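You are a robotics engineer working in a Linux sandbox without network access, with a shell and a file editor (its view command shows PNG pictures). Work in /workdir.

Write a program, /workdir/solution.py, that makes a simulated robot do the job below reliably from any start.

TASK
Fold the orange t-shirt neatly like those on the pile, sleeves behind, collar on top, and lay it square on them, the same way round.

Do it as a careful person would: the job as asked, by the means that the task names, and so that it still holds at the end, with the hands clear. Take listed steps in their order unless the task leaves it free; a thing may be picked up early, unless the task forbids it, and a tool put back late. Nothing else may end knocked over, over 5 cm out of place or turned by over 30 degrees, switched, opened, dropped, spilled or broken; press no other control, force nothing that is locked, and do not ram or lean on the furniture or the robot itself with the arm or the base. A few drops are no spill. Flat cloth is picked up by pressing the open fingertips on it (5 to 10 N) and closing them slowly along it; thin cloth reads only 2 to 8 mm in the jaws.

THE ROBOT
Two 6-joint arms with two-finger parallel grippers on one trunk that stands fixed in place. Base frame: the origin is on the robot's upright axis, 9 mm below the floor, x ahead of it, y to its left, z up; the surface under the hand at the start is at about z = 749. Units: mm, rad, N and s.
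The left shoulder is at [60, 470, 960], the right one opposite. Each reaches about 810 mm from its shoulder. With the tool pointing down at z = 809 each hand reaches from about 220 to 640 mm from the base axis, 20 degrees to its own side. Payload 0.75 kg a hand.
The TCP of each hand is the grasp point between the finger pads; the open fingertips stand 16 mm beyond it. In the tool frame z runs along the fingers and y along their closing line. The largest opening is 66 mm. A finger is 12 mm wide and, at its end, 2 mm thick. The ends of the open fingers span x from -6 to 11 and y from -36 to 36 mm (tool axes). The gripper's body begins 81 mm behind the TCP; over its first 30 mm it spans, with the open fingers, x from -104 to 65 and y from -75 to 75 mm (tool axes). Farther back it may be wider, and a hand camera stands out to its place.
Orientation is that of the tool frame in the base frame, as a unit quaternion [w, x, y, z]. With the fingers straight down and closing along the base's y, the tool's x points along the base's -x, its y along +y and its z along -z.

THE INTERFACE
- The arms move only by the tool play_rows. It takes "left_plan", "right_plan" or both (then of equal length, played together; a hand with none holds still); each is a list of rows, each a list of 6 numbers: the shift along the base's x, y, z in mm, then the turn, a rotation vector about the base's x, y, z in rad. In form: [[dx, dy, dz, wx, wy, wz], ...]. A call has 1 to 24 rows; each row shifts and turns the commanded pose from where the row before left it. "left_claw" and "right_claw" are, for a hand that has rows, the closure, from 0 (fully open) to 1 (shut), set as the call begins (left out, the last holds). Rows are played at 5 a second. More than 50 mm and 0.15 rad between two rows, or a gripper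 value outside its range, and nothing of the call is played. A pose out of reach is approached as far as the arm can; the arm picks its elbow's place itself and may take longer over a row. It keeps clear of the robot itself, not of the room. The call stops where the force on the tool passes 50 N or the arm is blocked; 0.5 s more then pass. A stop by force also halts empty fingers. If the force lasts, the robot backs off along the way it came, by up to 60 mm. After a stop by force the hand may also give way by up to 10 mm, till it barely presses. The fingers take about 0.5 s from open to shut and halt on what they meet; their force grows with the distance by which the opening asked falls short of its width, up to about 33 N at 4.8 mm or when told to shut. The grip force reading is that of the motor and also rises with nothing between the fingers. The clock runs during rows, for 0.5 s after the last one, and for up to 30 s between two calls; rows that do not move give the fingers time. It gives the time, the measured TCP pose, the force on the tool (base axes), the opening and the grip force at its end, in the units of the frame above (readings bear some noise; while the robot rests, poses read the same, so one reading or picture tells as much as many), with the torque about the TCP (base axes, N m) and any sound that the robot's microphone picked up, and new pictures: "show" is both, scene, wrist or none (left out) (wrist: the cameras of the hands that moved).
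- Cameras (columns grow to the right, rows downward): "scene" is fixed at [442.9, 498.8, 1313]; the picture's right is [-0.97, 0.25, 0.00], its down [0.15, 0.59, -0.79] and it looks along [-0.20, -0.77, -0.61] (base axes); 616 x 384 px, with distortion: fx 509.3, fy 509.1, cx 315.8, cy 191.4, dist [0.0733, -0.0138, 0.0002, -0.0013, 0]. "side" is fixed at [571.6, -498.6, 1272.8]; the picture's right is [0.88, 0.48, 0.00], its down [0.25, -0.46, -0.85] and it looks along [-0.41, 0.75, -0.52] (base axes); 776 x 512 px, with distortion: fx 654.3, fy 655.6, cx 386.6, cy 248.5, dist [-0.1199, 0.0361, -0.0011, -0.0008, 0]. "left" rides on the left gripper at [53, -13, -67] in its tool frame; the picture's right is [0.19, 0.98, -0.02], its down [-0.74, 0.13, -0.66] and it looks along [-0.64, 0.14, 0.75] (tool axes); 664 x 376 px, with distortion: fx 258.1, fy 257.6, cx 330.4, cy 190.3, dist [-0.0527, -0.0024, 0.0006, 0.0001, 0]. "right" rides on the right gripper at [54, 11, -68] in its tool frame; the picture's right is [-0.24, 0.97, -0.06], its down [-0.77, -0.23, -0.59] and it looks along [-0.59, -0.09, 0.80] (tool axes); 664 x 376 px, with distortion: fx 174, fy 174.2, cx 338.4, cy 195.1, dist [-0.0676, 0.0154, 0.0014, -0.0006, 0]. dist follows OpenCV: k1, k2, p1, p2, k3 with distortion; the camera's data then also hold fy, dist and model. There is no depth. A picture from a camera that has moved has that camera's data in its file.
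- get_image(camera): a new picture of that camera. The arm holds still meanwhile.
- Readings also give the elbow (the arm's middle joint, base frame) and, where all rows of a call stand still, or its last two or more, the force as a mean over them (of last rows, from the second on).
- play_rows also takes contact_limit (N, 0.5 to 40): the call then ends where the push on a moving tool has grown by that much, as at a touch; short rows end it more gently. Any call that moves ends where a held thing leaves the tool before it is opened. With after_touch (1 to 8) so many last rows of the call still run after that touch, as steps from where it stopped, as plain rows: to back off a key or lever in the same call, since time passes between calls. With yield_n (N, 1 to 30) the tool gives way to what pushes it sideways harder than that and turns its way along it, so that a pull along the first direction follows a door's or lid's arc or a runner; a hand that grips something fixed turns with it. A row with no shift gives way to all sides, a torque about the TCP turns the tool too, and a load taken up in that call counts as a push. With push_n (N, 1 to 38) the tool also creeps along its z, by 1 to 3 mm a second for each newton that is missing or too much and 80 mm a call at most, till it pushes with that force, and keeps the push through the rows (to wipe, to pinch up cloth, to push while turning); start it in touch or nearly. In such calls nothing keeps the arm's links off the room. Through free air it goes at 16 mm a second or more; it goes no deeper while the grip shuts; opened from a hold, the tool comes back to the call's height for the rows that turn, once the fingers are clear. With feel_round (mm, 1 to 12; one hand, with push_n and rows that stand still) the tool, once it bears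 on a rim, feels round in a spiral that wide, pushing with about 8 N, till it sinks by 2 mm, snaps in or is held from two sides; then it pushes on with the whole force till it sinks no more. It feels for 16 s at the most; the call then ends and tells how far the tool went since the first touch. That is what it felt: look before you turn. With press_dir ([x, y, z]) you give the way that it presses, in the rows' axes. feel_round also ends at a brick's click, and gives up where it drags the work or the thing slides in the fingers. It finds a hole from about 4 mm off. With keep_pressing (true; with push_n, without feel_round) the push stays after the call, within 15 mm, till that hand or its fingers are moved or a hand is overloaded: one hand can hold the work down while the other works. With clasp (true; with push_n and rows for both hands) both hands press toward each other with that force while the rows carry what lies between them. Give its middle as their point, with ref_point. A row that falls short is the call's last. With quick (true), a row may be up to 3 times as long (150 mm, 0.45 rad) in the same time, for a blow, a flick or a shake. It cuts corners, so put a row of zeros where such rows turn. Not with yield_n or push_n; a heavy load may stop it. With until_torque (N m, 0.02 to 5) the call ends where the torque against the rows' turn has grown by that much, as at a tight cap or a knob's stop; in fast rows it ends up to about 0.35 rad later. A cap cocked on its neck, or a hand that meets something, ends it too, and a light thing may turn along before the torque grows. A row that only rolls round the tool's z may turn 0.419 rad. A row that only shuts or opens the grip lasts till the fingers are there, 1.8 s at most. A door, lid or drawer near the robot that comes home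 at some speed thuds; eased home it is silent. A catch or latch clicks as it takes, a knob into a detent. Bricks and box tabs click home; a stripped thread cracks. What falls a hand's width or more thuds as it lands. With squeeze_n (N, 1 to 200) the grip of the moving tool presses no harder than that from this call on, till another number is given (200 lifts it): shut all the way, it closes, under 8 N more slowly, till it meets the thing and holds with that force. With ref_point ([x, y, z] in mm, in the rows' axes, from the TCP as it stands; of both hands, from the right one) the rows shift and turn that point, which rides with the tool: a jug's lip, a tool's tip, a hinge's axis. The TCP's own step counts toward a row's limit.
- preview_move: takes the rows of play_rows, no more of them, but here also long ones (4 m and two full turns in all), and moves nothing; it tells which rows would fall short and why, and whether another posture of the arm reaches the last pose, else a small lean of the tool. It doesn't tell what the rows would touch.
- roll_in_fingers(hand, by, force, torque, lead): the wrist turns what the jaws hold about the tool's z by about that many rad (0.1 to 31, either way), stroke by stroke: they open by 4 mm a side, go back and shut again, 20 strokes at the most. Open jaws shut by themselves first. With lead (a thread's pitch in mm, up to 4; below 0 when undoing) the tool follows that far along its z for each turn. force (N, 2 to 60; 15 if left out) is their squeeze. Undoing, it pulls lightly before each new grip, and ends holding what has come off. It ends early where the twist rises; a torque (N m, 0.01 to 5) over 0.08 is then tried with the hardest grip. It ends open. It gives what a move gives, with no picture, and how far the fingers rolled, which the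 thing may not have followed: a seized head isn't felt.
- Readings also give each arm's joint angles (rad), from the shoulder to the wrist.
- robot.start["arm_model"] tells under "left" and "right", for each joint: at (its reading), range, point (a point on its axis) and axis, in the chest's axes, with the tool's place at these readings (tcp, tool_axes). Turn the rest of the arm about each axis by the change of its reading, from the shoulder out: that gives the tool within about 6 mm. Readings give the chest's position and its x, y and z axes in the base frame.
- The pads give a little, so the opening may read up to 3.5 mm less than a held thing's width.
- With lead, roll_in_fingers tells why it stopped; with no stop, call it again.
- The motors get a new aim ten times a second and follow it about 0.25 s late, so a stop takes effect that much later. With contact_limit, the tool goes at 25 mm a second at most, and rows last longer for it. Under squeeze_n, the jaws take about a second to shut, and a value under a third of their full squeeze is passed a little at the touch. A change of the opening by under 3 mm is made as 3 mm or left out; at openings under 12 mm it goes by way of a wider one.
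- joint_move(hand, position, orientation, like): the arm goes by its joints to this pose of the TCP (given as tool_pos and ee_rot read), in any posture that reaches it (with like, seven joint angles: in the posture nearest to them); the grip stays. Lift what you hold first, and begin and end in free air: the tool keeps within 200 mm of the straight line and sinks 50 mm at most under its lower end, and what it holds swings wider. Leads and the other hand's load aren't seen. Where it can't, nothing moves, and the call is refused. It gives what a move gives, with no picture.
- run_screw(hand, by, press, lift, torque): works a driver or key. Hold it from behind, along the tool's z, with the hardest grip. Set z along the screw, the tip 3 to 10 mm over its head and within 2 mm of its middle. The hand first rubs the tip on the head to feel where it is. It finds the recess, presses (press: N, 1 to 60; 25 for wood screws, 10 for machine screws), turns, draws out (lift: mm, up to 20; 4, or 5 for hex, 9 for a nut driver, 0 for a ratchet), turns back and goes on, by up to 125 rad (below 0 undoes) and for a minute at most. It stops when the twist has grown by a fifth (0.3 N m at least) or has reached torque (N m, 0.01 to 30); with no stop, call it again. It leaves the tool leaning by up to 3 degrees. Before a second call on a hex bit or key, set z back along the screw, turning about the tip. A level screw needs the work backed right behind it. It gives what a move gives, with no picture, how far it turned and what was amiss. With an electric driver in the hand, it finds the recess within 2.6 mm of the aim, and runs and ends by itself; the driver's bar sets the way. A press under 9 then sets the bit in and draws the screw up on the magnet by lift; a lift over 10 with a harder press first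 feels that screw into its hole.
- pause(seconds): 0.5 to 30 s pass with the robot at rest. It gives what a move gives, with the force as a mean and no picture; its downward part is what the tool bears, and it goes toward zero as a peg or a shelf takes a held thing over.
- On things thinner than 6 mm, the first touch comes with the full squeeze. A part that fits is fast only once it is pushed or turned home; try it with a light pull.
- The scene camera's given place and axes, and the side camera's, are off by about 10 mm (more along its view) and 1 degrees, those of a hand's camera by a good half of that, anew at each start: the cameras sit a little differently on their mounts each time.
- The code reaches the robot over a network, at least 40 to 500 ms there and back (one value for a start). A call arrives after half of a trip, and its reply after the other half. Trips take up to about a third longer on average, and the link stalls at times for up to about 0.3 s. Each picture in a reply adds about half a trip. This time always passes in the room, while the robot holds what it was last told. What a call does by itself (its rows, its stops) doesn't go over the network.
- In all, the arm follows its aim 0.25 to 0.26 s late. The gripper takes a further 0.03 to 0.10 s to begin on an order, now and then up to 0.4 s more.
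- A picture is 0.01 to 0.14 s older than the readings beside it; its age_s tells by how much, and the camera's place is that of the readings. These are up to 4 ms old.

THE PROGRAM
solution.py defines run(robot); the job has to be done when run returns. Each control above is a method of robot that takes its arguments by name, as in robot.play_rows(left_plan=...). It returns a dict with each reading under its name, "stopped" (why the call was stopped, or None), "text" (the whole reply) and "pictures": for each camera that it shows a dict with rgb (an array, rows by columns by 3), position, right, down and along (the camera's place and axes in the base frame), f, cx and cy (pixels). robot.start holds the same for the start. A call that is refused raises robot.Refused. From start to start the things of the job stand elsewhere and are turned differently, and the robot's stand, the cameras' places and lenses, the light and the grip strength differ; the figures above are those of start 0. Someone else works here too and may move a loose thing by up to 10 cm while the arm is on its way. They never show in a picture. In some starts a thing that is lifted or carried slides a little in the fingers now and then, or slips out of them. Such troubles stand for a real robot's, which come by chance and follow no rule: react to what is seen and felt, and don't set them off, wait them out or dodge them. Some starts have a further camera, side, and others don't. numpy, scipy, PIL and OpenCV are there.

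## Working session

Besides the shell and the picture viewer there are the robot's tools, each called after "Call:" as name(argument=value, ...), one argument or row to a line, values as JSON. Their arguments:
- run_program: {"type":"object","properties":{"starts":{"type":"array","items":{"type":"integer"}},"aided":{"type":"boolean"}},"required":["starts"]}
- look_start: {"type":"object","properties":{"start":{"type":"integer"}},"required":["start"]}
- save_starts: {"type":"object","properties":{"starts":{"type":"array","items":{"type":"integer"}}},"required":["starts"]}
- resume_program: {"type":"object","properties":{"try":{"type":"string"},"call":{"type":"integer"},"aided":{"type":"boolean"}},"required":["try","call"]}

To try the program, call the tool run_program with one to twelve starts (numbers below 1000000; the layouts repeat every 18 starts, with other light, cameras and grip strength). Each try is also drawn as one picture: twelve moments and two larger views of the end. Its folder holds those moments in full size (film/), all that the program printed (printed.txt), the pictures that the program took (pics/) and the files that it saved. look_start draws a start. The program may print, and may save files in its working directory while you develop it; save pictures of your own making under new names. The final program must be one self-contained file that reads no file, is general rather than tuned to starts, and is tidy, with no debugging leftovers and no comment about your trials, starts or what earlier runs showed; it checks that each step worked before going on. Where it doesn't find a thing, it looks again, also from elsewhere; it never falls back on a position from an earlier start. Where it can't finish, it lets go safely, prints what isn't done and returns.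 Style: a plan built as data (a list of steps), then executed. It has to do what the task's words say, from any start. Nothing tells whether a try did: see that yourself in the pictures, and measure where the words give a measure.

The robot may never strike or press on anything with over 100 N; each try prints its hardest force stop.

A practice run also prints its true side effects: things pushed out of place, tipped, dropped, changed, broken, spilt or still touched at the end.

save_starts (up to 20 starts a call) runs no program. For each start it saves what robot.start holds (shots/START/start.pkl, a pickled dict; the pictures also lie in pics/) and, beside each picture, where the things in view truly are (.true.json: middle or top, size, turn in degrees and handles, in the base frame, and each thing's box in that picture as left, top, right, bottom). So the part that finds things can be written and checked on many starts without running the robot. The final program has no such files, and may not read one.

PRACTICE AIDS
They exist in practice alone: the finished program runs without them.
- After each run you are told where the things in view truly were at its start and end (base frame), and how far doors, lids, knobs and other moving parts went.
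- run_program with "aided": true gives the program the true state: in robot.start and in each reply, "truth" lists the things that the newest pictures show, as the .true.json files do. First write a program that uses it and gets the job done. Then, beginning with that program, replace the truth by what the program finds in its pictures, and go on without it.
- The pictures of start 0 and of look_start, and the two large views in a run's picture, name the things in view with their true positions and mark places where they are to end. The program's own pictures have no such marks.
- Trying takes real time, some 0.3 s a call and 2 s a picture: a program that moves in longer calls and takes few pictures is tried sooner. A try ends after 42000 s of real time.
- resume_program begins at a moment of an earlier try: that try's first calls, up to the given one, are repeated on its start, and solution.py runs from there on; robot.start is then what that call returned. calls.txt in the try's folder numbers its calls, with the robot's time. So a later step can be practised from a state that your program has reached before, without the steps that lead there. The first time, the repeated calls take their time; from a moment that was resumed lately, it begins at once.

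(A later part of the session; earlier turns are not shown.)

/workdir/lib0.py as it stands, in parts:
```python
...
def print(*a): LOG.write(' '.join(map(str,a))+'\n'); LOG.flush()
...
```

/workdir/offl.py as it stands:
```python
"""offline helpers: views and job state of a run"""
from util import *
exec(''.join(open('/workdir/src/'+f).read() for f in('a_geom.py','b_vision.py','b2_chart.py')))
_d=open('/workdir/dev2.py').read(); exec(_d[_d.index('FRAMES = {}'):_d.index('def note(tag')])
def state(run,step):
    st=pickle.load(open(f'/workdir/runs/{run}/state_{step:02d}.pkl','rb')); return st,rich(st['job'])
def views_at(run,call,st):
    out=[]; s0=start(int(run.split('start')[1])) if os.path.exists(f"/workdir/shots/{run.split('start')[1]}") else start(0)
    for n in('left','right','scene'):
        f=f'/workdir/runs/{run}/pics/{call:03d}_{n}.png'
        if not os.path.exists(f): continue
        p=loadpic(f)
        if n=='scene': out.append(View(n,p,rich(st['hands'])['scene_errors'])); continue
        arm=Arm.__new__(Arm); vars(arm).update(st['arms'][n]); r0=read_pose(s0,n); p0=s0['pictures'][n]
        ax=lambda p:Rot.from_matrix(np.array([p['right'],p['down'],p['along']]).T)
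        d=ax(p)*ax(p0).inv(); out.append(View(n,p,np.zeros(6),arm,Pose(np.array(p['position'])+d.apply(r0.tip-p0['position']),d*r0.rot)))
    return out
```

View /workdir/v/m.png

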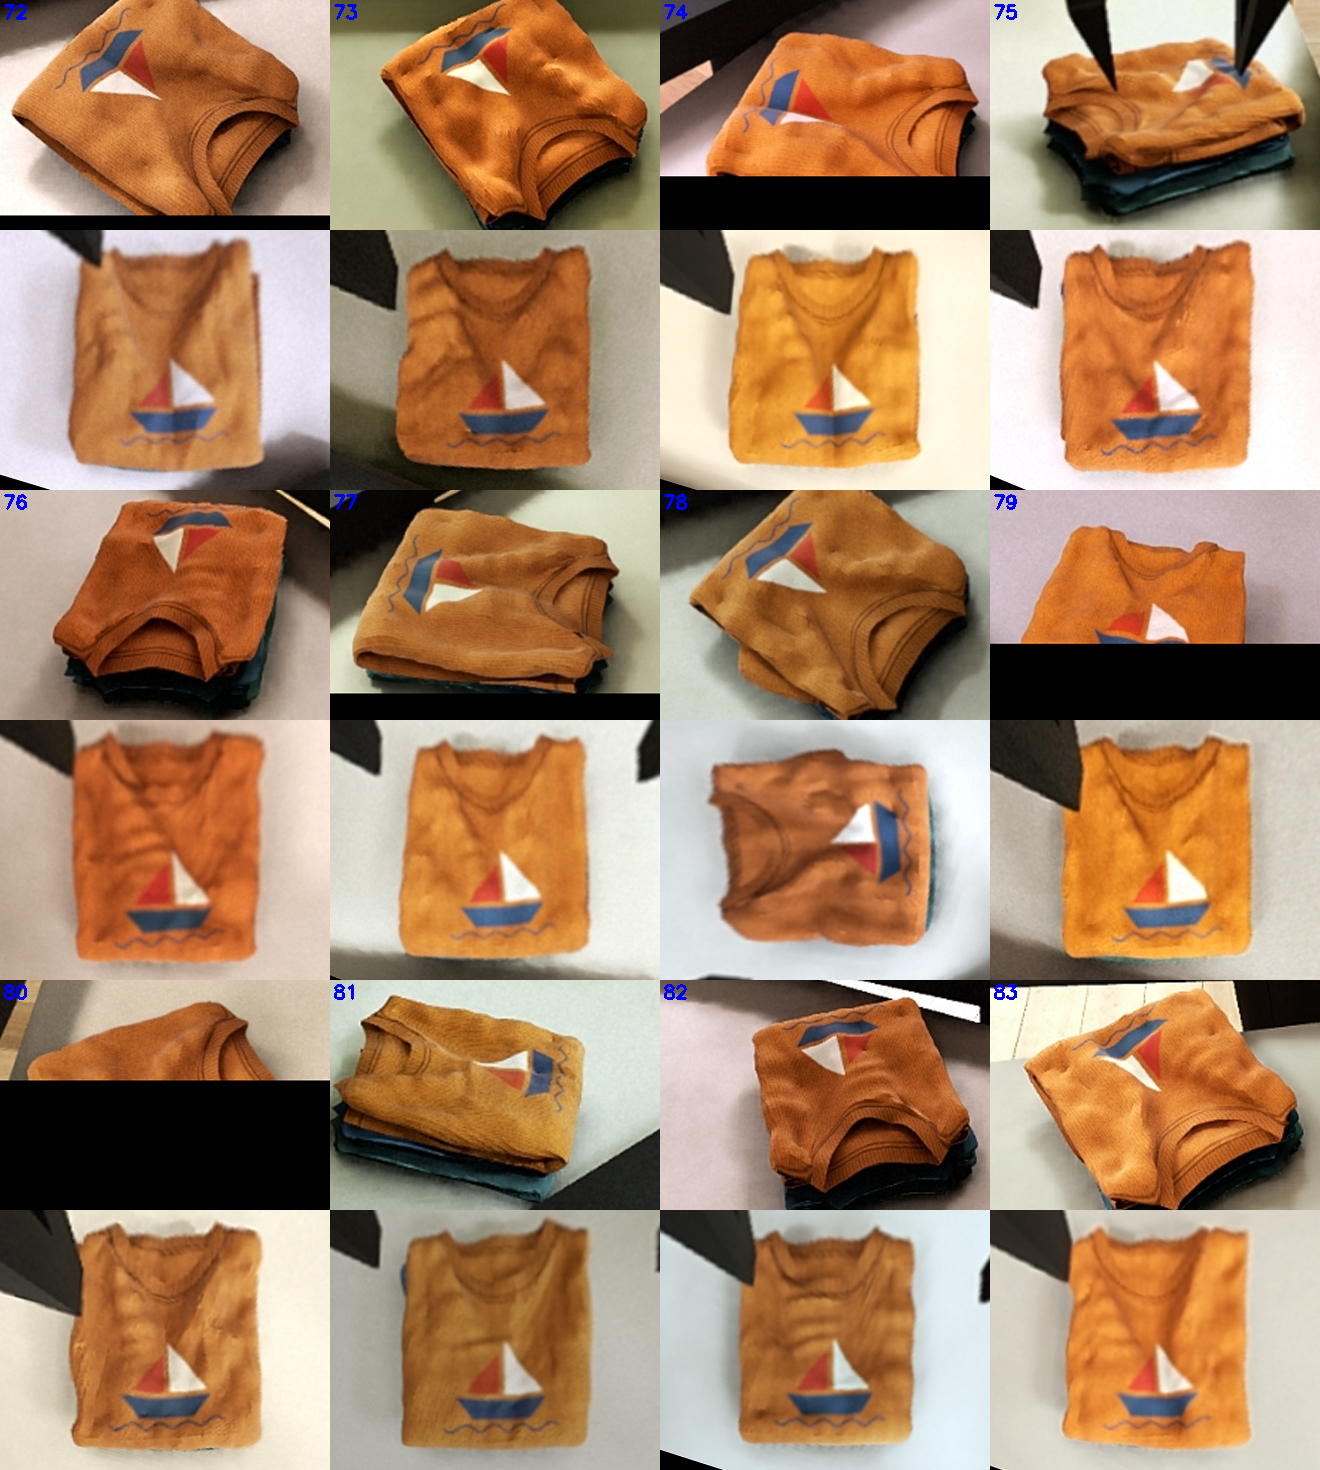

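```bash
cd /workdir && cmp solution.py final_053.py && echo same; head -c 600 runs/053_start72/calls.txt; grep -il 'left the tool' runs/053_*/* 2>/dev/null
```

```text
same
1 2.1 s play_rows
2 4.1 s play_rows
3 7.9 s play_rows
4 11.6 s play_rows
5 15.5 s play_rows
6 18.1 s play_rows
7 20.6 s play_rows
8 27.2 s play_rows
9 29.5 s play_rows
10 33.6 s play_rows
11 36.0 s play_rows
12 40.2 s play_rows
13 41.4 s play_rows
14 45.3 s play_rows
15 48.9 s play_rows
16 50.7 s play_rows
17 52.1 s play_rows
18 53.1 s play_rows
19 54.1 s play_rows
20 55.1 s play_rows
21 56.5 s play_rows
22 58.7 s play_rows
23 60.6 s play_rows
24 62.0 s play_rows
25 63.8 s play_rows
26 66.4 s play_rows
27 69.4 s play_rows
28 71.8 s play_rows
29 72.8 s play_rows
30 74.7 s play_rows
31 75.9 s pl
```

Call:
run_program(
  starts=[84,85,86,87,88,89,1004,20011,300017,41234,5557,777777],
)

```text
start 84: the program ran to its end; ended at 213 s after 90 calls; force stops 0; side effects: none; picture: runs/054_start84/film.png
truly, at the start (base frame, mm): orange t-shirt middle [491.0, -32.0, 738.0], its own corners (two of the hem, then the upper outer ends) [[326.0, -266.0, 737.0], [217.0, 49.0, 738.0], [517.0, 244.0, 739.0], [681.0, -233.0, 739.0]], the middle of its top edge [682.0, 34.0, 737.0], 100% lying open; folded blue kids t-shirt middle [355.0, -532.0, 766.0]; folded teal kids t-shirt middle [352.0, -524.0, 745.0]
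truly, at the end (base frame, mm): orange t-shirt middle [346.0, -526.0, 787.0], its own corners (two of the hem, then the upper outer ends) [[438.0, -557.0, 787.0], [437.0, -572.0, 788.0], [389.0, -481.0, 791.0], [314.0, -455.0, 784.0]], the middle of its top edge [454.0, -560.0, 784.0], 25% lying open; folded blue kids t-shirt middle [361.0, -537.0, 764.0]; folded teal kids t-shirt middle [360.0, -531.0, 745.0]
The orange shirt lies folded on the pile.

start 85: the program ran to its end; ended at 234 s after 80 calls; force stops 0; side effects: none; picture: runs/054_start85/film.png
truly, at the start (base frame, mm): orange t-shirt middle [496.0, 137.0, 746.0], its own corners (two of the hem, then the upper outer ends) [[262.0, -26.0, 745.0], [267.0, 307.0, 746.0], [615.0, 388.0, 746.0], [606.0, -117.0, 746.0]], the middle of its top edge [699.0, 134.0, 745.0], 100% lying open; folded blue kids t-shirt middle [407.0, -284.0, 774.0]; folded teal kids t-shirt middle [400.0, -278.0, 753.0]
truly, at the end (base frame, mm): orange t-shirt middle [395.0, -281.0, 793.0], its own corners (two of the hem, then the upper outer ends) [[497.0, -255.0, 795.0], [487.0, -299.0, 796.0], [427.0, -245.0, 802.0], [357.0, -231.0, 790.0]], the middle of its top edge [503.0, -265.0, 798.0], 27% lying open; folded blue kids t-shirt middle [414.0, -279.0, 771.0]; folded teal kids t-shirt middle [408.0, -275.0, 752.0]
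The orange shirt lies folded on the pile.

start 86: the program ran to its end; ended at 201 s after 84 calls; force stops 0; side effects: none; picture: runs/054_start86/film.png
truly, at the start (base frame, mm): orange t-shirt middle [468.0, 156.0, 744.0], its own corners (two of the hem, then the upper outer ends) [[334.0, -96.0, 743.0], [186.0, 202.0, 744.0], [458.0, 433.0, 744.0], [683.0, -19.0, 744.0]], the middle of its top edge [649.0, 246.0, 743.0], 100% lying open; folded blue kids t-shirt middle [450.0, -352.0, 772.0]; folded teal kids t-shirt middle [447.0, -345.0, 751.0]
truly, at the end (base frame, mm): orange t-shirt middle [428.0, -351.0, 792.0], its own corners (two of the hem, then the upper outer ends) [[516.0, -391.0, 793.0], [495.0, -412.0, 794.0], [485.0, -312.0, 791.0], [452.0, -306.0, 783.0]], the middle of its top edge [529.0, -403.0, 791.0], 27% lying open; folded blue kids t-shirt middle [446.0, -357.0, 770.0]; folded teal kids t-shirt middle [444.0, -351.0, 751.0]
The orange shirt lies folded on the pile.

start 87: the program ran to its end; ended at 238 s after 85 calls; force stops 0; side effects: none; picture: runs/054_start87/film.png
truly, at the start (base frame, mm): orange t-shirt middle [513.0, 161.0, 743.0], its own corners (two of the hem, then the upper outer ends) [[299.0, -28.0, 742.0], [265.0, 303.0, 743.0], [600.0, 424.0, 743.0], [653.0, -78.0, 743.0]], the middle of its top edge [714.0, 182.0, 742.0], 100% lying open; folded blue kids t-shirt middle [615.0, -296.0, 771.0]; folded teal kids t-shirt middle [606.0, -295.0, 750.0]
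truly, at the end (base frame, mm): orange t-shirt middle [600.0, -297.0, 792.0], its own corners (two of the hem, then the upper outer ends) [[667.0, -233.0, 796.0], [676.0, -251.0, 798.0], [621.0, -317.0, 782.0], [573.0, -297.0, 789.0]], the middle of its top edge [680.0, -219.0, 795.0], 26% lying open; folded blue kids t-shirt middle [614.0, -289.0, 768.0]; folded teal kids t-shirt middle [609.0, -288.0, 750.0]
The orange shirt lies folded on the pile.

start 88: the program ran to its end; ended at 239 s after 84 calls; force stops 0; side effects: none; picture: runs/054_start88/film.png
truly, at the start (base frame, mm): orange t-shirt middle [455.0, -81.0, 740.0], its own corners (two of the hem, then the upper outer ends) [[205.0, -218.0, 740.0], [245.0, 112.0, 740.0], [599.0, 155.0, 740.0], [538.0, -346.0, 741.0]], the middle of its top edge [656.0, -106.0, 739.0], 100% lying open; folded blue kids t-shirt middle [384.0, -523.0, 768.0]; folded teal kids t-shirt middle [379.0, -516.0, 748.0]
truly, at the end (base frame, mm): orange t-shirt middle [383.0, -516.0, 788.0], its own corners (two of the hem, then the upper outer ends) [[474.0, -515.0, 789.0], [467.0, -550.0, 792.0], [418.0, -471.0, 786.0], [409.0, -490.0, 783.0]], the middle of its top edge [493.0, -541.0, 786.0], 27% lying open; folded blue kids t-shirt middle [403.0, -520.0, 766.0]; folded teal kids t-shirt middle [398.0, -515.0, 747.0]
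truly, parts that move: socket switch turns from -7 (shut) to 7 (open) degrees: -7 at the start, -7 to -7 on the way, -7 at the end
The orange shirt lies folded on the pile.

start 89: the program ran to its end; ended at 240 s after 82 calls; force stops 0; side effects: none; picture: runs/054_start89/film.png
truly, at the start (base frame, mm): orange t-shirt middle [466.0, 27.0, 746.0], its own corners (two of the hem, then the upper outer ends) [[190.0, -47.0, 746.0], [308.0, 265.0, 746.0], [663.0, 222.0, 747.0], [484.0, -250.0, 747.0]], the middle of its top edge [655.0, -45.0, 746.0], 100% lying open; folded blue kids t-shirt middle [316.0, -423.0, 774.0]; folded teal kids t-shirt middle [311.0, -417.0, 754.0]
truly, at the end (base frame, mm): orange t-shirt middle [303.0, -421.0, 796.0], its own corners (two of the hem, then the upper outer ends) [[395.0, -411.0, 797.0], [390.0, -435.0, 800.0], [308.0, -472.0, 789.0], [298.0, -435.0, 787.0]], the middle of its top edge [415.0, -441.0, 793.0], 28% lying open; folded blue kids t-shirt middle [320.0, -420.0, 772.0]; folded teal kids t-shirt middle [314.0, -417.0, 753.0]
The orange shirt lies folded on the pile.

start 1004: the program ran to its end; ended at 196 s after 89 calls; force stops 0; side effects: none; picture: runs/054_start1004/film.png
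truly, at the start (base frame, mm): orange t-shirt middle [468.0, 156.0, 744.0], its own corners (two of the hem, then the upper outer ends) [[334.0, -96.0, 743.0], [186.0, 202.0, 744.0], [458.0, 433.0, 744.0], [683.0, -19.0, 744.0]], the middle of its top edge [649.0, 246.0, 743.0], 100% lying open; folded blue kids t-shirt middle [450.0, -352.0, 772.0]; folded teal kids t-shirt middle [447.0, -345.0, 751.0]
truly, at the end (base frame, mm): orange t-shirt middle [435.0, -345.0, 791.0], its own corners (two of the hem, then the upper outer ends) [[528.0, -372.0, 792.0], [510.0, -403.0, 791.0], [409.0, -401.0, 791.0], [429.0, -322.0, 782.0]], the middle of its top edge [538.0, -395.0, 786.0], 28% lying open; folded blue kids t-shirt middle [454.0, -346.0, 770.0]; folded teal kids t-shirt middle [452.0, -340.0, 751.0]
The orange shirt lies folded on the pile.

start 20011: the program ran to its end; ended at 202 s after 87 calls; force stops 0; side effects: none; picture: runs/054_start20011/film.png
truly, at the start (base frame, mm): orange t-shirt middle [496.0, 137.0, 746.0], its own corners (two of the hem, then the upper outer ends) [[262.0, -26.0, 745.0], [267.0, 307.0, 746.0], [615.0, 387.0, 746.0], [606.0, -117.0, 746.0]], the middle of its top edge [699.0, 134.0, 745.0], 100% lying open; folded blue kids t-shirt middle [406.0, -284.0, 774.0]; folded teal kids t-shirt middle [400.0, -278.0, 753.0]
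truly, at the end (base frame, mm): orange t-shirt middle [393.0, -284.0, 794.0], its own corners (two of the hem, then the upper outer ends) [[495.0, -273.0, 795.0], [484.0, -304.0, 798.0], [426.0, -234.0, 805.0], [341.0, -223.0, 797.0]], the middle of its top edge [506.0, -280.0, 794.0], 26% lying open; folded blue kids t-shirt middle [408.0, -286.0, 772.0]; folded teal kids t-shirt middle [404.0, -282.0, 753.0]
The orange shirt lies folded on the pile.

start 300017: the program ran to its end; ended at 199 s after 81 calls; force stops 0; side effects: none; picture: runs/054_start300017/film.png
truly, at the start (base frame, mm): orange t-shirt middle [486.0, 125.0, 735.0], its own corners (two of the hem, then the upper outer ends) [[279.0, -72.0, 734.0], [234.0, 258.0, 734.0], [565.0, 391.0, 735.0], [634.0, -109.0, 735.0]], the middle of its top edge [687.0, 153.0, 734.0], 100% lying open; folded blue kids t-shirt middle [461.0, -283.0, 762.0]; folded teal kids t-shirt middle [454.0, -278.0, 742.0]
truly, at the end (base frame, mm): orange t-shirt middle [444.0, -281.0, 782.0], its own corners (two of the hem, then the upper outer ends) [[535.0, -251.0, 783.0], [538.0, -280.0, 782.0], [464.0, -328.0, 777.0], [382.0, -254.0, 786.0]], the middle of its top edge [558.0, -261.0, 775.0], 26% lying open; folded blue kids t-shirt middle [463.0, -274.0, 760.0]; folded teal kids t-shirt middle [459.0, -271.0, 741.0]
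The orange shirt lies folded on the pile.

start 41234: the program ran to its end; ended at 241 s after 91 calls; force stops 0; side effects: none; picture: runs/054_start41234/film.png
truly, at the start (base frame, mm): orange t-shirt middle [468.0, 156.0, 744.0], its own corners (two of the hem, then the upper outer ends) [[334.0, -96.0, 743.0], [186.0, 202.0, 744.0], [458.0, 433.0, 744.0], [683.0, -19.0, 744.0]], the middle of its top edge [649.0, 246.0, 743.0], 100% lying open
truly, at the end (base frame, mm): orange t-shirt middle [440.0, -351.0, 792.0], its own corners (two of the hem, then the upper outer ends) [[522.0, -389.0, 792.0], [517.0, -414.0, 793.0], [444.0, -322.0, 798.0], [427.0, -301.0, 792.0]], the middle of its top edge [546.0, -390.0, 784.0], 28% lying open; folded blue kids t-shirt middle [455.0, -360.0, 770.0]; folded teal kids t-shirt middle [454.0, -354.0, 751.0]
The orange shirt lies folded on the pile.

start 5557: the program ran to its end; ended at 214 s after 81 calls; force stops 0; side effects: none; picture: runs/054_start5557/film.png
truly, at the start (base frame, mm): orange t-shirt middle [496.0, 137.0, 746.0], its own corners (two of the hem, then the upper outer ends) [[262.0, -26.0, 745.0], [267.0, 307.0, 746.0], [615.0, 387.0, 746.0], [606.0, -117.0, 746.0]], the middle of its top edge [699.0, 134.0, 745.0], 100% lying open; folded blue kids t-shirt middle [406.0, -284.0, 774.0]; folded teal kids t-shirt middle [400.0, -278.0, 753.0]
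truly, at the end (base frame, mm): orange t-shirt middle [395.0, -283.0, 795.0], its own corners (two of the hem, then the upper outer ends) [[495.0, -271.0, 795.0], [481.0, -304.0, 799.0], [428.0, -247.0, 799.0], [392.0, -234.0, 784.0]], the middle of its top edge [502.0, -280.0, 796.0], 26% lying open; folded blue kids t-shirt middle [407.0, -281.0, 771.0]; folded teal kids t-shirt middle [404.0, -277.0, 752.0]
The orange shirt lies folded on the pile.

start 777777: the program ran to its end; ended at 200 s after 80 calls; force stops 0; side effects: none; picture: runs/054_start777777/film.png
truly, at the start (base frame, mm): orange t-shirt middle [513.0, 162.0, 743.0], its own corners (two of the hem, then the upper outer ends) [[299.0, -28.0, 742.0], [265.0, 303.0, 743.0], [600.0, 425.0, 743.0], [653.0, -77.0, 743.0]], the middle of its top edge [714.0, 183.0, 742.0], 100% lying open; folded blue kids t-shirt middle [615.0, -296.0, 771.0]; folded teal kids t-shirt middle [606.0, -295.0, 750.0]
truly, at the end (base frame, mm): orange t-shirt middle [605.0, -297.0, 793.0], its own corners (two of the hem, then the upper outer ends) [[660.0, -225.0, 796.0], [685.0, -254.0, 796.0], [604.0, -328.0, 791.0], [587.0, -307.0, 782.0]], the middle of its top edge [686.0, -224.0, 784.0], 27% lying open; folded blue kids t-shirt middle [618.0, -283.0, 769.0]; folded teal kids t-shirt middle [611.0, -283.0, 750.0]
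The orange shirt lies folded on the pile.
```

```bash
cd /workdir && python fin.py 054; cat fin.py; cat runs/05[34]_*/printed.txt | sort | uniq -c; for d in runs/053_* runs/054_*; do echo -n "${d#*start}:$(ls $d/pics/*_scene.png | wc -l) "; done; echo; cut -d' ' -f4- runs/05[34]_*/calls.txt | sort | uniq -c
```

```text
84 218 x 174 out 3
85 203 x 180 out 2
86 212 x 174 out 3
87 202 x 174 out 2
88 202 x 174 out 2
89 216 x 192 out 7
1004 217 x 191 out 2
5557 198 x 178 out 1
20011 213 x 176 out 1
41234 209 x 184 out 3
300017 208 x 181 out 4
777777 211 x 183 out 2
"""fin.py RUN [starts]: end views of final-program runs: scene crop near the robot, top view at the end"""
from offl import *
import sys
cols=[]
for d in sorted(glob.glob(f'runs/{sys.argv[1]}_*'),key=lambda d:int(d.split('start')[1].split('_')[0])):
    n=int(d.split('start')[1].split('_')[0])
    if len(sys.argv)>2 and str(n) not in sys.argv[2].split(','): continue
    z=truth(n%18)['orange t-shirt']['centre'][2]-2
    rs=[f for f in sorted(glob.glob(d+'/pics/*_right.png')) if json.load(open(f[:-4]+'.json'))['position'][2]>z+360]
    def centre(f):
        V=View('',loadpic(f),np.zeros(6)); ps=find_patches([V],packet_mask,z+np.array([50,62]))
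        ps=[p for p in ps if 0.7<p.cells.sum()*4/38000<1.4]
        return V,(min(ps,key=lambda p:np.linalg.norm(p.middle-V.place[:2])) if ps else None)
    V,p=centre(rs[-1]); col=[]; W=330
    near=None
    for f in rs[::-1][:6]:
        V2,p2=centre(f)
        if p2 and np.linalg.norm(p2.middle-(345,-95))<70: near=(f,p2); break
    im=np.zeros((230,W,3),'u1')
    if near:
        S=View('',loadpic(near[0].replace('right','scene')),np.zeros(6)); b=np.r_[near[1].middle,z+42]
        (cx,cy),_=S.pixels(b); k=np.linalg.norm(S.place-b)/S.picture['f']*1.0
        im=cv2.warpAffine(S.rgb,np.array([[k,0,W/2-k*cx],[0,k,115-k*cy]]),(W,230),flags=cv2.INTER_CUBIC)
    col.append(im); im=np.zeros((260,W,3),'u1')
    if p:
        c=np.array(truth(n%18).get('folded blue kids t-shirt',{'corners':[[0,0,0],[0,1,0],[1,0,0],[1,1,0]]})['corners'])[:,:2]; c=c[np.argsort(c[:,0])]
        box=fit_box(p,heading(c[2:].mean(0)-c[:2].mean(0))); u,v=np.meshgrid(130-np.arange(260.),W/2-np.arange(W),indexing='ij')
        im=cv2.remap(V.rgb,V.pixels(np.dstack([box.frame.origin+np.stack([u,v],-1)@box.frame.axes,u*0+z+56]))[0].astype('f4'),None,cv2.INTER_CUBIC)
        out=(np.abs(box.frame.local(GRID[p.cells]))-[box.length/2,box.width/2]).max()
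        print(n,'%.0f x %.0f out %.0f'%(box.length,box.width,out))
    col.append(im); im=np.vstack(col)[...,::-1].copy(); cv2.putText(im,str(n),(3,18),0,0.6,(255,0,0),2); cols.append(im)
while len(cols)%4 and len(cols)>4: cols.append(cols[0]*0)
cv2.imwrite('v/m.png',np.vstack([np.hstack(cols[i:i+4]) for i in range(0,len(cols),4)]))
     24 The orange shirt lies folded on the pile.
72:26 73:26 74:26 75:26 76:26 77:26 78:26 79:26 80:26 81:28 82:26 83:26 1004:26 20011:26 300017:26 41234:28 5557:26 777777:26 84:26 85:26 86:26 87:28 88:26 89:26 
   2017 play_rows
```

View /workdir/v/m.png

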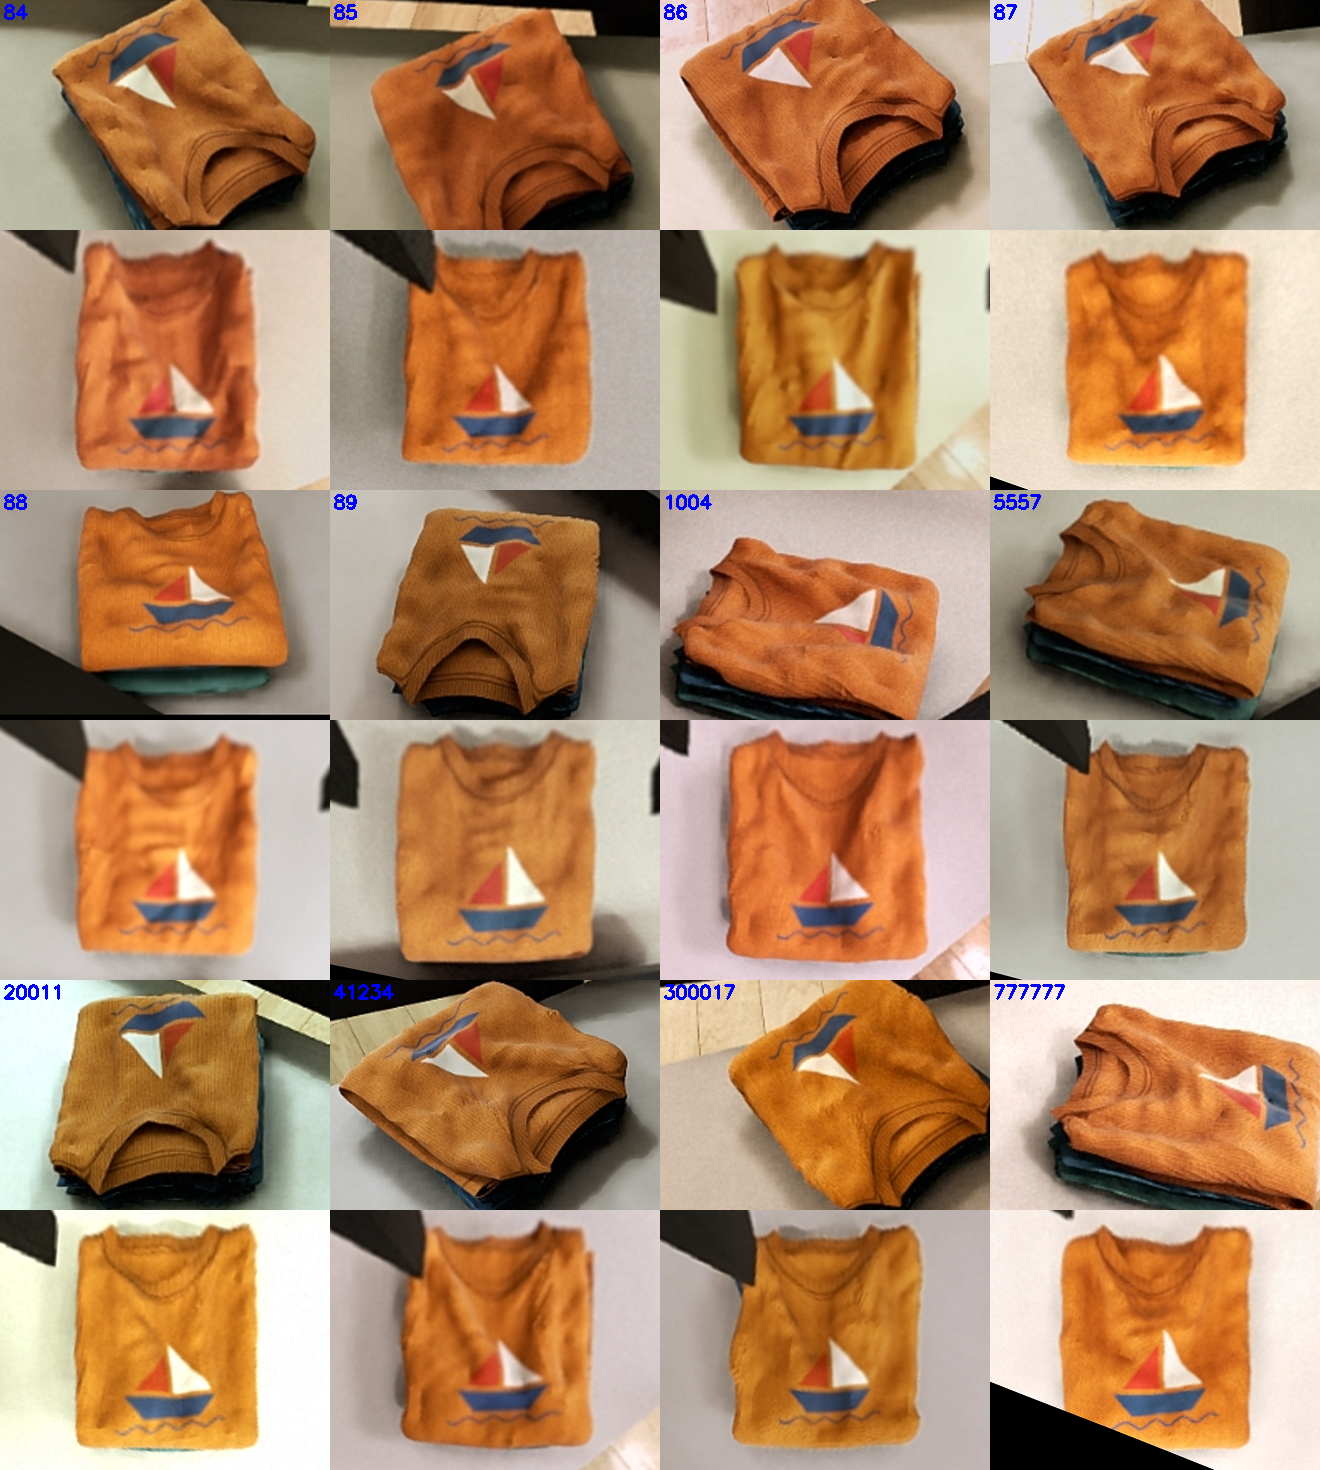

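```bash
cd /workdir && python - <<'E'
import glob,json,os,numpy as np
for d in ('053_start80','053_start81','054_start87','054_start41234'):
    fs=[f.replace('scene','right') for f in sorted(glob.glob(f'runs/{d}/pics/*_scene.json'))]
    print(d,' '.join('%d,%d,%d'%tuple(np.array(json.load(open(f))['position'])/10) for f in fs))
E
cmp solution.py final_053.py && echo same; grep -nE 'note\(|truth|open\(|pickle|SHOW|VAR|sleep' solution.py; grep -nE '#' solution.py | grep -v -- '-----' | cut -c1-150; tail -45 solution.py
```

```text
053_start80 29,-8,106 40,-28,113 34,-31,113 39,-32,112 27,8,86 30,-14,110 33,-11,85 30,-13,110 38,-8,87 32,-16,111 49,-15,84 32,-16,110 31,0,87 30,-20,111 24,7,86 28,-11,109 40,-31,113 40,-32,113 46,-32,92 26,-13,112 57,-7,85 44,-22,107 26,-13,112 26,-14,112 25,4,91 40,-32,112
053_start81 29,-6,108 41,-28,113 33,-31,113 43,-27,113 24,8,87 30,-14,111 33,-11,86 30,-13,111 38,-8,88 33,-16,112 49,-15,85 32,-16,112 30,0,87 31,-20,111 25,7,86 29,-11,110 44,-27,112 44,-27,112 49,-28,92 27,-14,112 56,-5,86 45,-21,107 27,-14,112 27,-14,113 26,4,91 34,-23,112 31,-4,91 45,-27,111
054_start87 28,-7,106 40,-29,113 33,-30,113 49,-34,112 27,10,85 29,-14,111 31,-11,86 29,-13,111 37,-8,88 32,-16,112 48,-15,85 31,-16,112 30,0,87 29,-19,111 24,8,86 28,-10,110 49,-34,111 49,-34,111 54,-31,92 25,-13,112 56,-6,86 43,-22,107 25,-14,112 25,-14,112 24,4,91 34,-23,112 30,-5,91 50,-34,110
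054_start41234 23,-3,113 40,-28,113 33,-31,113 35,-28,113 27,3,87 29,-14,111 31,-11,86 29,-13,111 36,-8,88 32,-16,113 48,-15,85 31,-16,112 30,0,88 30,-20,112 23,8,87 27,-11,110 35,-28,113 35,-28,113 40,-31,93 24,-12,112 55,-5,86 42,-21,107 24,-12,112 23,-12,113 25,8,92 27,-23,113 27,-2,92 35,-28,113
same
16:TIP = 16.0                  # fingertips beyond the TCP, mm
17:JAW = 66.0                  # largest opening, mm
18:NEAREST = 276.0             # least x at which a hand on the table clears the robot's stand, mm
19:STAND_TOP = 833.0           # height of that stand, mm
24:Pose = namedtuple("Pose", "tip rot")        # fingertips' middle and tool axes
121:    # Joint zeros (deg), sag at shoulder and wrist (deg), shift of the tool (mm),
122:    # shift (mm) and turn (deg) of the camera on its bracket.
264:        self.errors = errors        # this picture's own shift (mm) and turn (deg)
350:# Half the cut of a t-shirt as (u from the hem, v from the middle), mm; it is scaled to what is seen.
421:CELL = 2.0                  # mm
425:Box = namedtuple("Box", "frame length width")       # the frame lies in its middle
561:        self.trim = {}              # by hand, what makes up for the soft joints
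660:# Heights over the table (mm) between which each thing's edge is looked for.
663:PILE_ROUNDING = 15.0        # by how much its rounded sides make the pile look narrower, mm
665:# Where the hands look from to measure the flat shirt: x, y aside, height, heading inward, lean.
671:# Leans (deg), tried in turn, that set one fingertip on the table while the other stands on the cloth.
680:        self.table = 740.0          # a first guess; measured with the shirt
681:        self.shirt = None           # frame in the hem's middle, headed toward the collar
683:        self.cloth = None           # the shirt's patch, as last seen
684:        self.pile = None            # the pile's box, headed toward the collars
686:        self.home = None            # the frame in which the pile belongs
687:        self.stacked = False        # whether the shirt has been laid on the pile
688:        self.width = None           # what the shirt is folded to
689:        self.doubted = np.zeros(2)  # where cloth last seemed to have left; found there again, it has not
690:        self.misses = dict.fromkeys(HANDS, 0)       # pinches in a row that came up empty
889:        beyond = dict.fromkeys(HANDS, 0)                # how much farther out the edges prove from close by
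890:        drawn = shirt.moved(0, side * opening / 2)      # the closing fingers draw the shirt outward
945:        end.origin += 18 * normed(end.origin - start.origin)        # the soft pile trails the fingers
948:        swerve = 0.45 * max(0, end.local(start.origin)[0]) * end.axes[0]        # round the shirt's collar
997:        # The hands are closest while the hanging sleeves touch down, so that these fall inward.
1065:# A step that fails is tried again, beginning so many steps back.
1129:        undone[-1:] = execute(job, undone[-1:])         # the pile goes back in any case
        Step("pat the shirt flat", Job.pat_flat, Job.still_square),
        Step("slide the pile back to its place", Job.return_pile, Job.pile_returned, tries=7),
    ]


def attempt(job, step):
    """Does a step and checks it; gives what went wrong, or None."""
    trouble = None
    try:
        step.act(job, **step.details)
    except Failed as failure:
        trouble = str(failure)
        job.let_go()
    if not step.check:
        return trouble
    return None if step.check(job, **step.details) else trouble or "it doesn't look right afterwards"


def execute(job, plan):
    """Works through a plan; gives the steps that are left undone."""
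    number, failures = 0, Counter()
    while number < len(plan):
        step = plan[number]
        try:
            trouble = attempt(job, step)
            failures[number] += bool(trouble)
            if failures[number] == step.tries:
                raise Failed(trouble)
        except (Failed, job.hands.robot.Refused) as failure:
            print(f"Could not {step.name}: {failure}.")
            job.let_go()
            break
        number += -step.back if trouble else 1
    return plan[number:]


def run(robot):
    job = Job(robot)
    undone = execute(job, make_plan())
    if len(undone) > 1 and job.pile and job.pile.frame is not job.home:
        undone[-1:] = execute(job, undone[-1:])         # the pile goes back in any case
    if undone:
        print("Not done: " + "; ".join(step.name for step in undone) + ".")
    else:
        print("The orange shirt lies folded on the pile.")
```

View /workdir/runs/054_start41234/film.png

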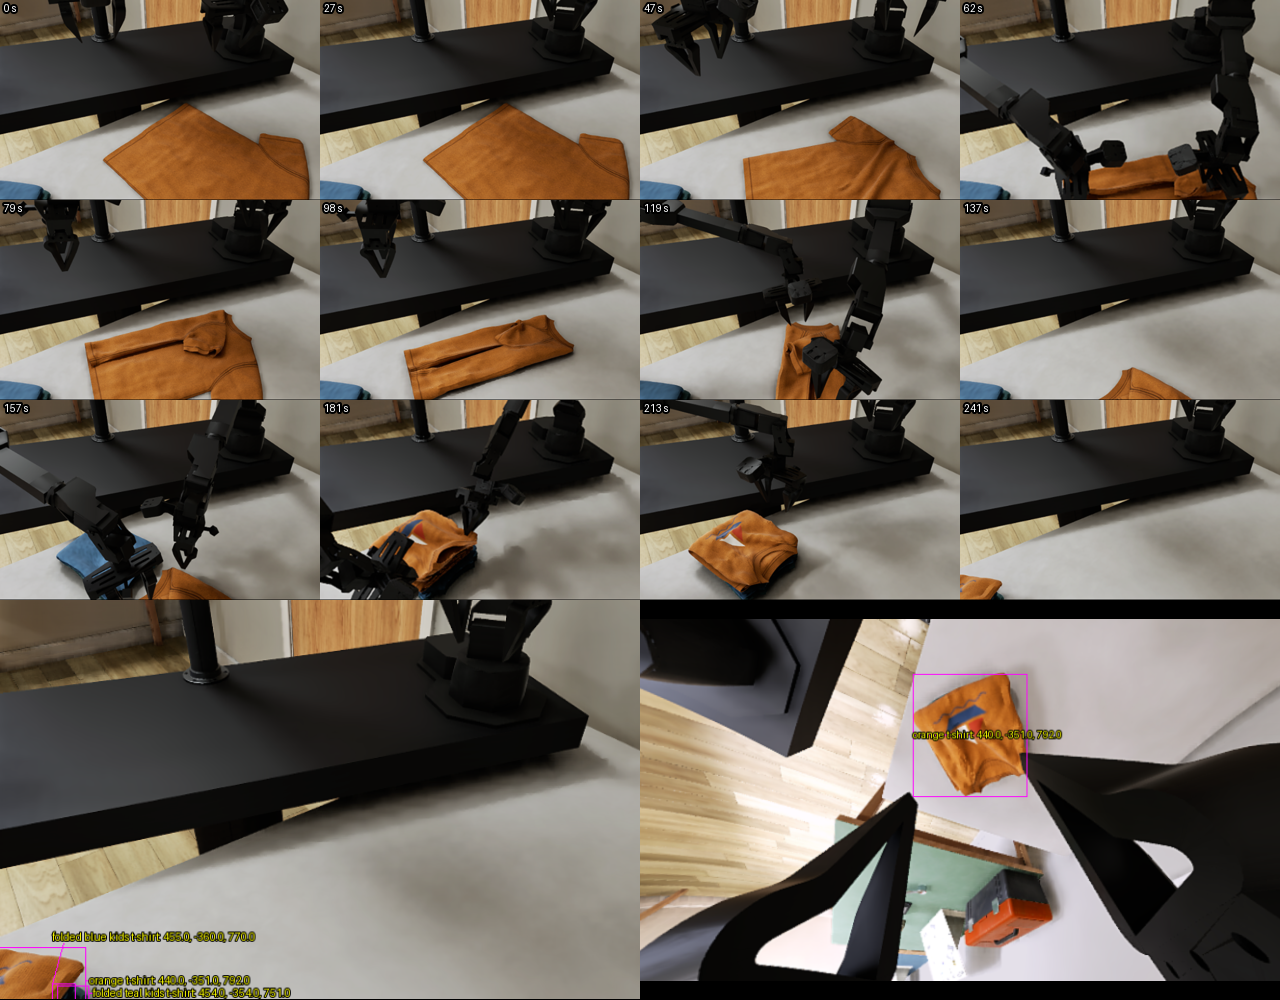

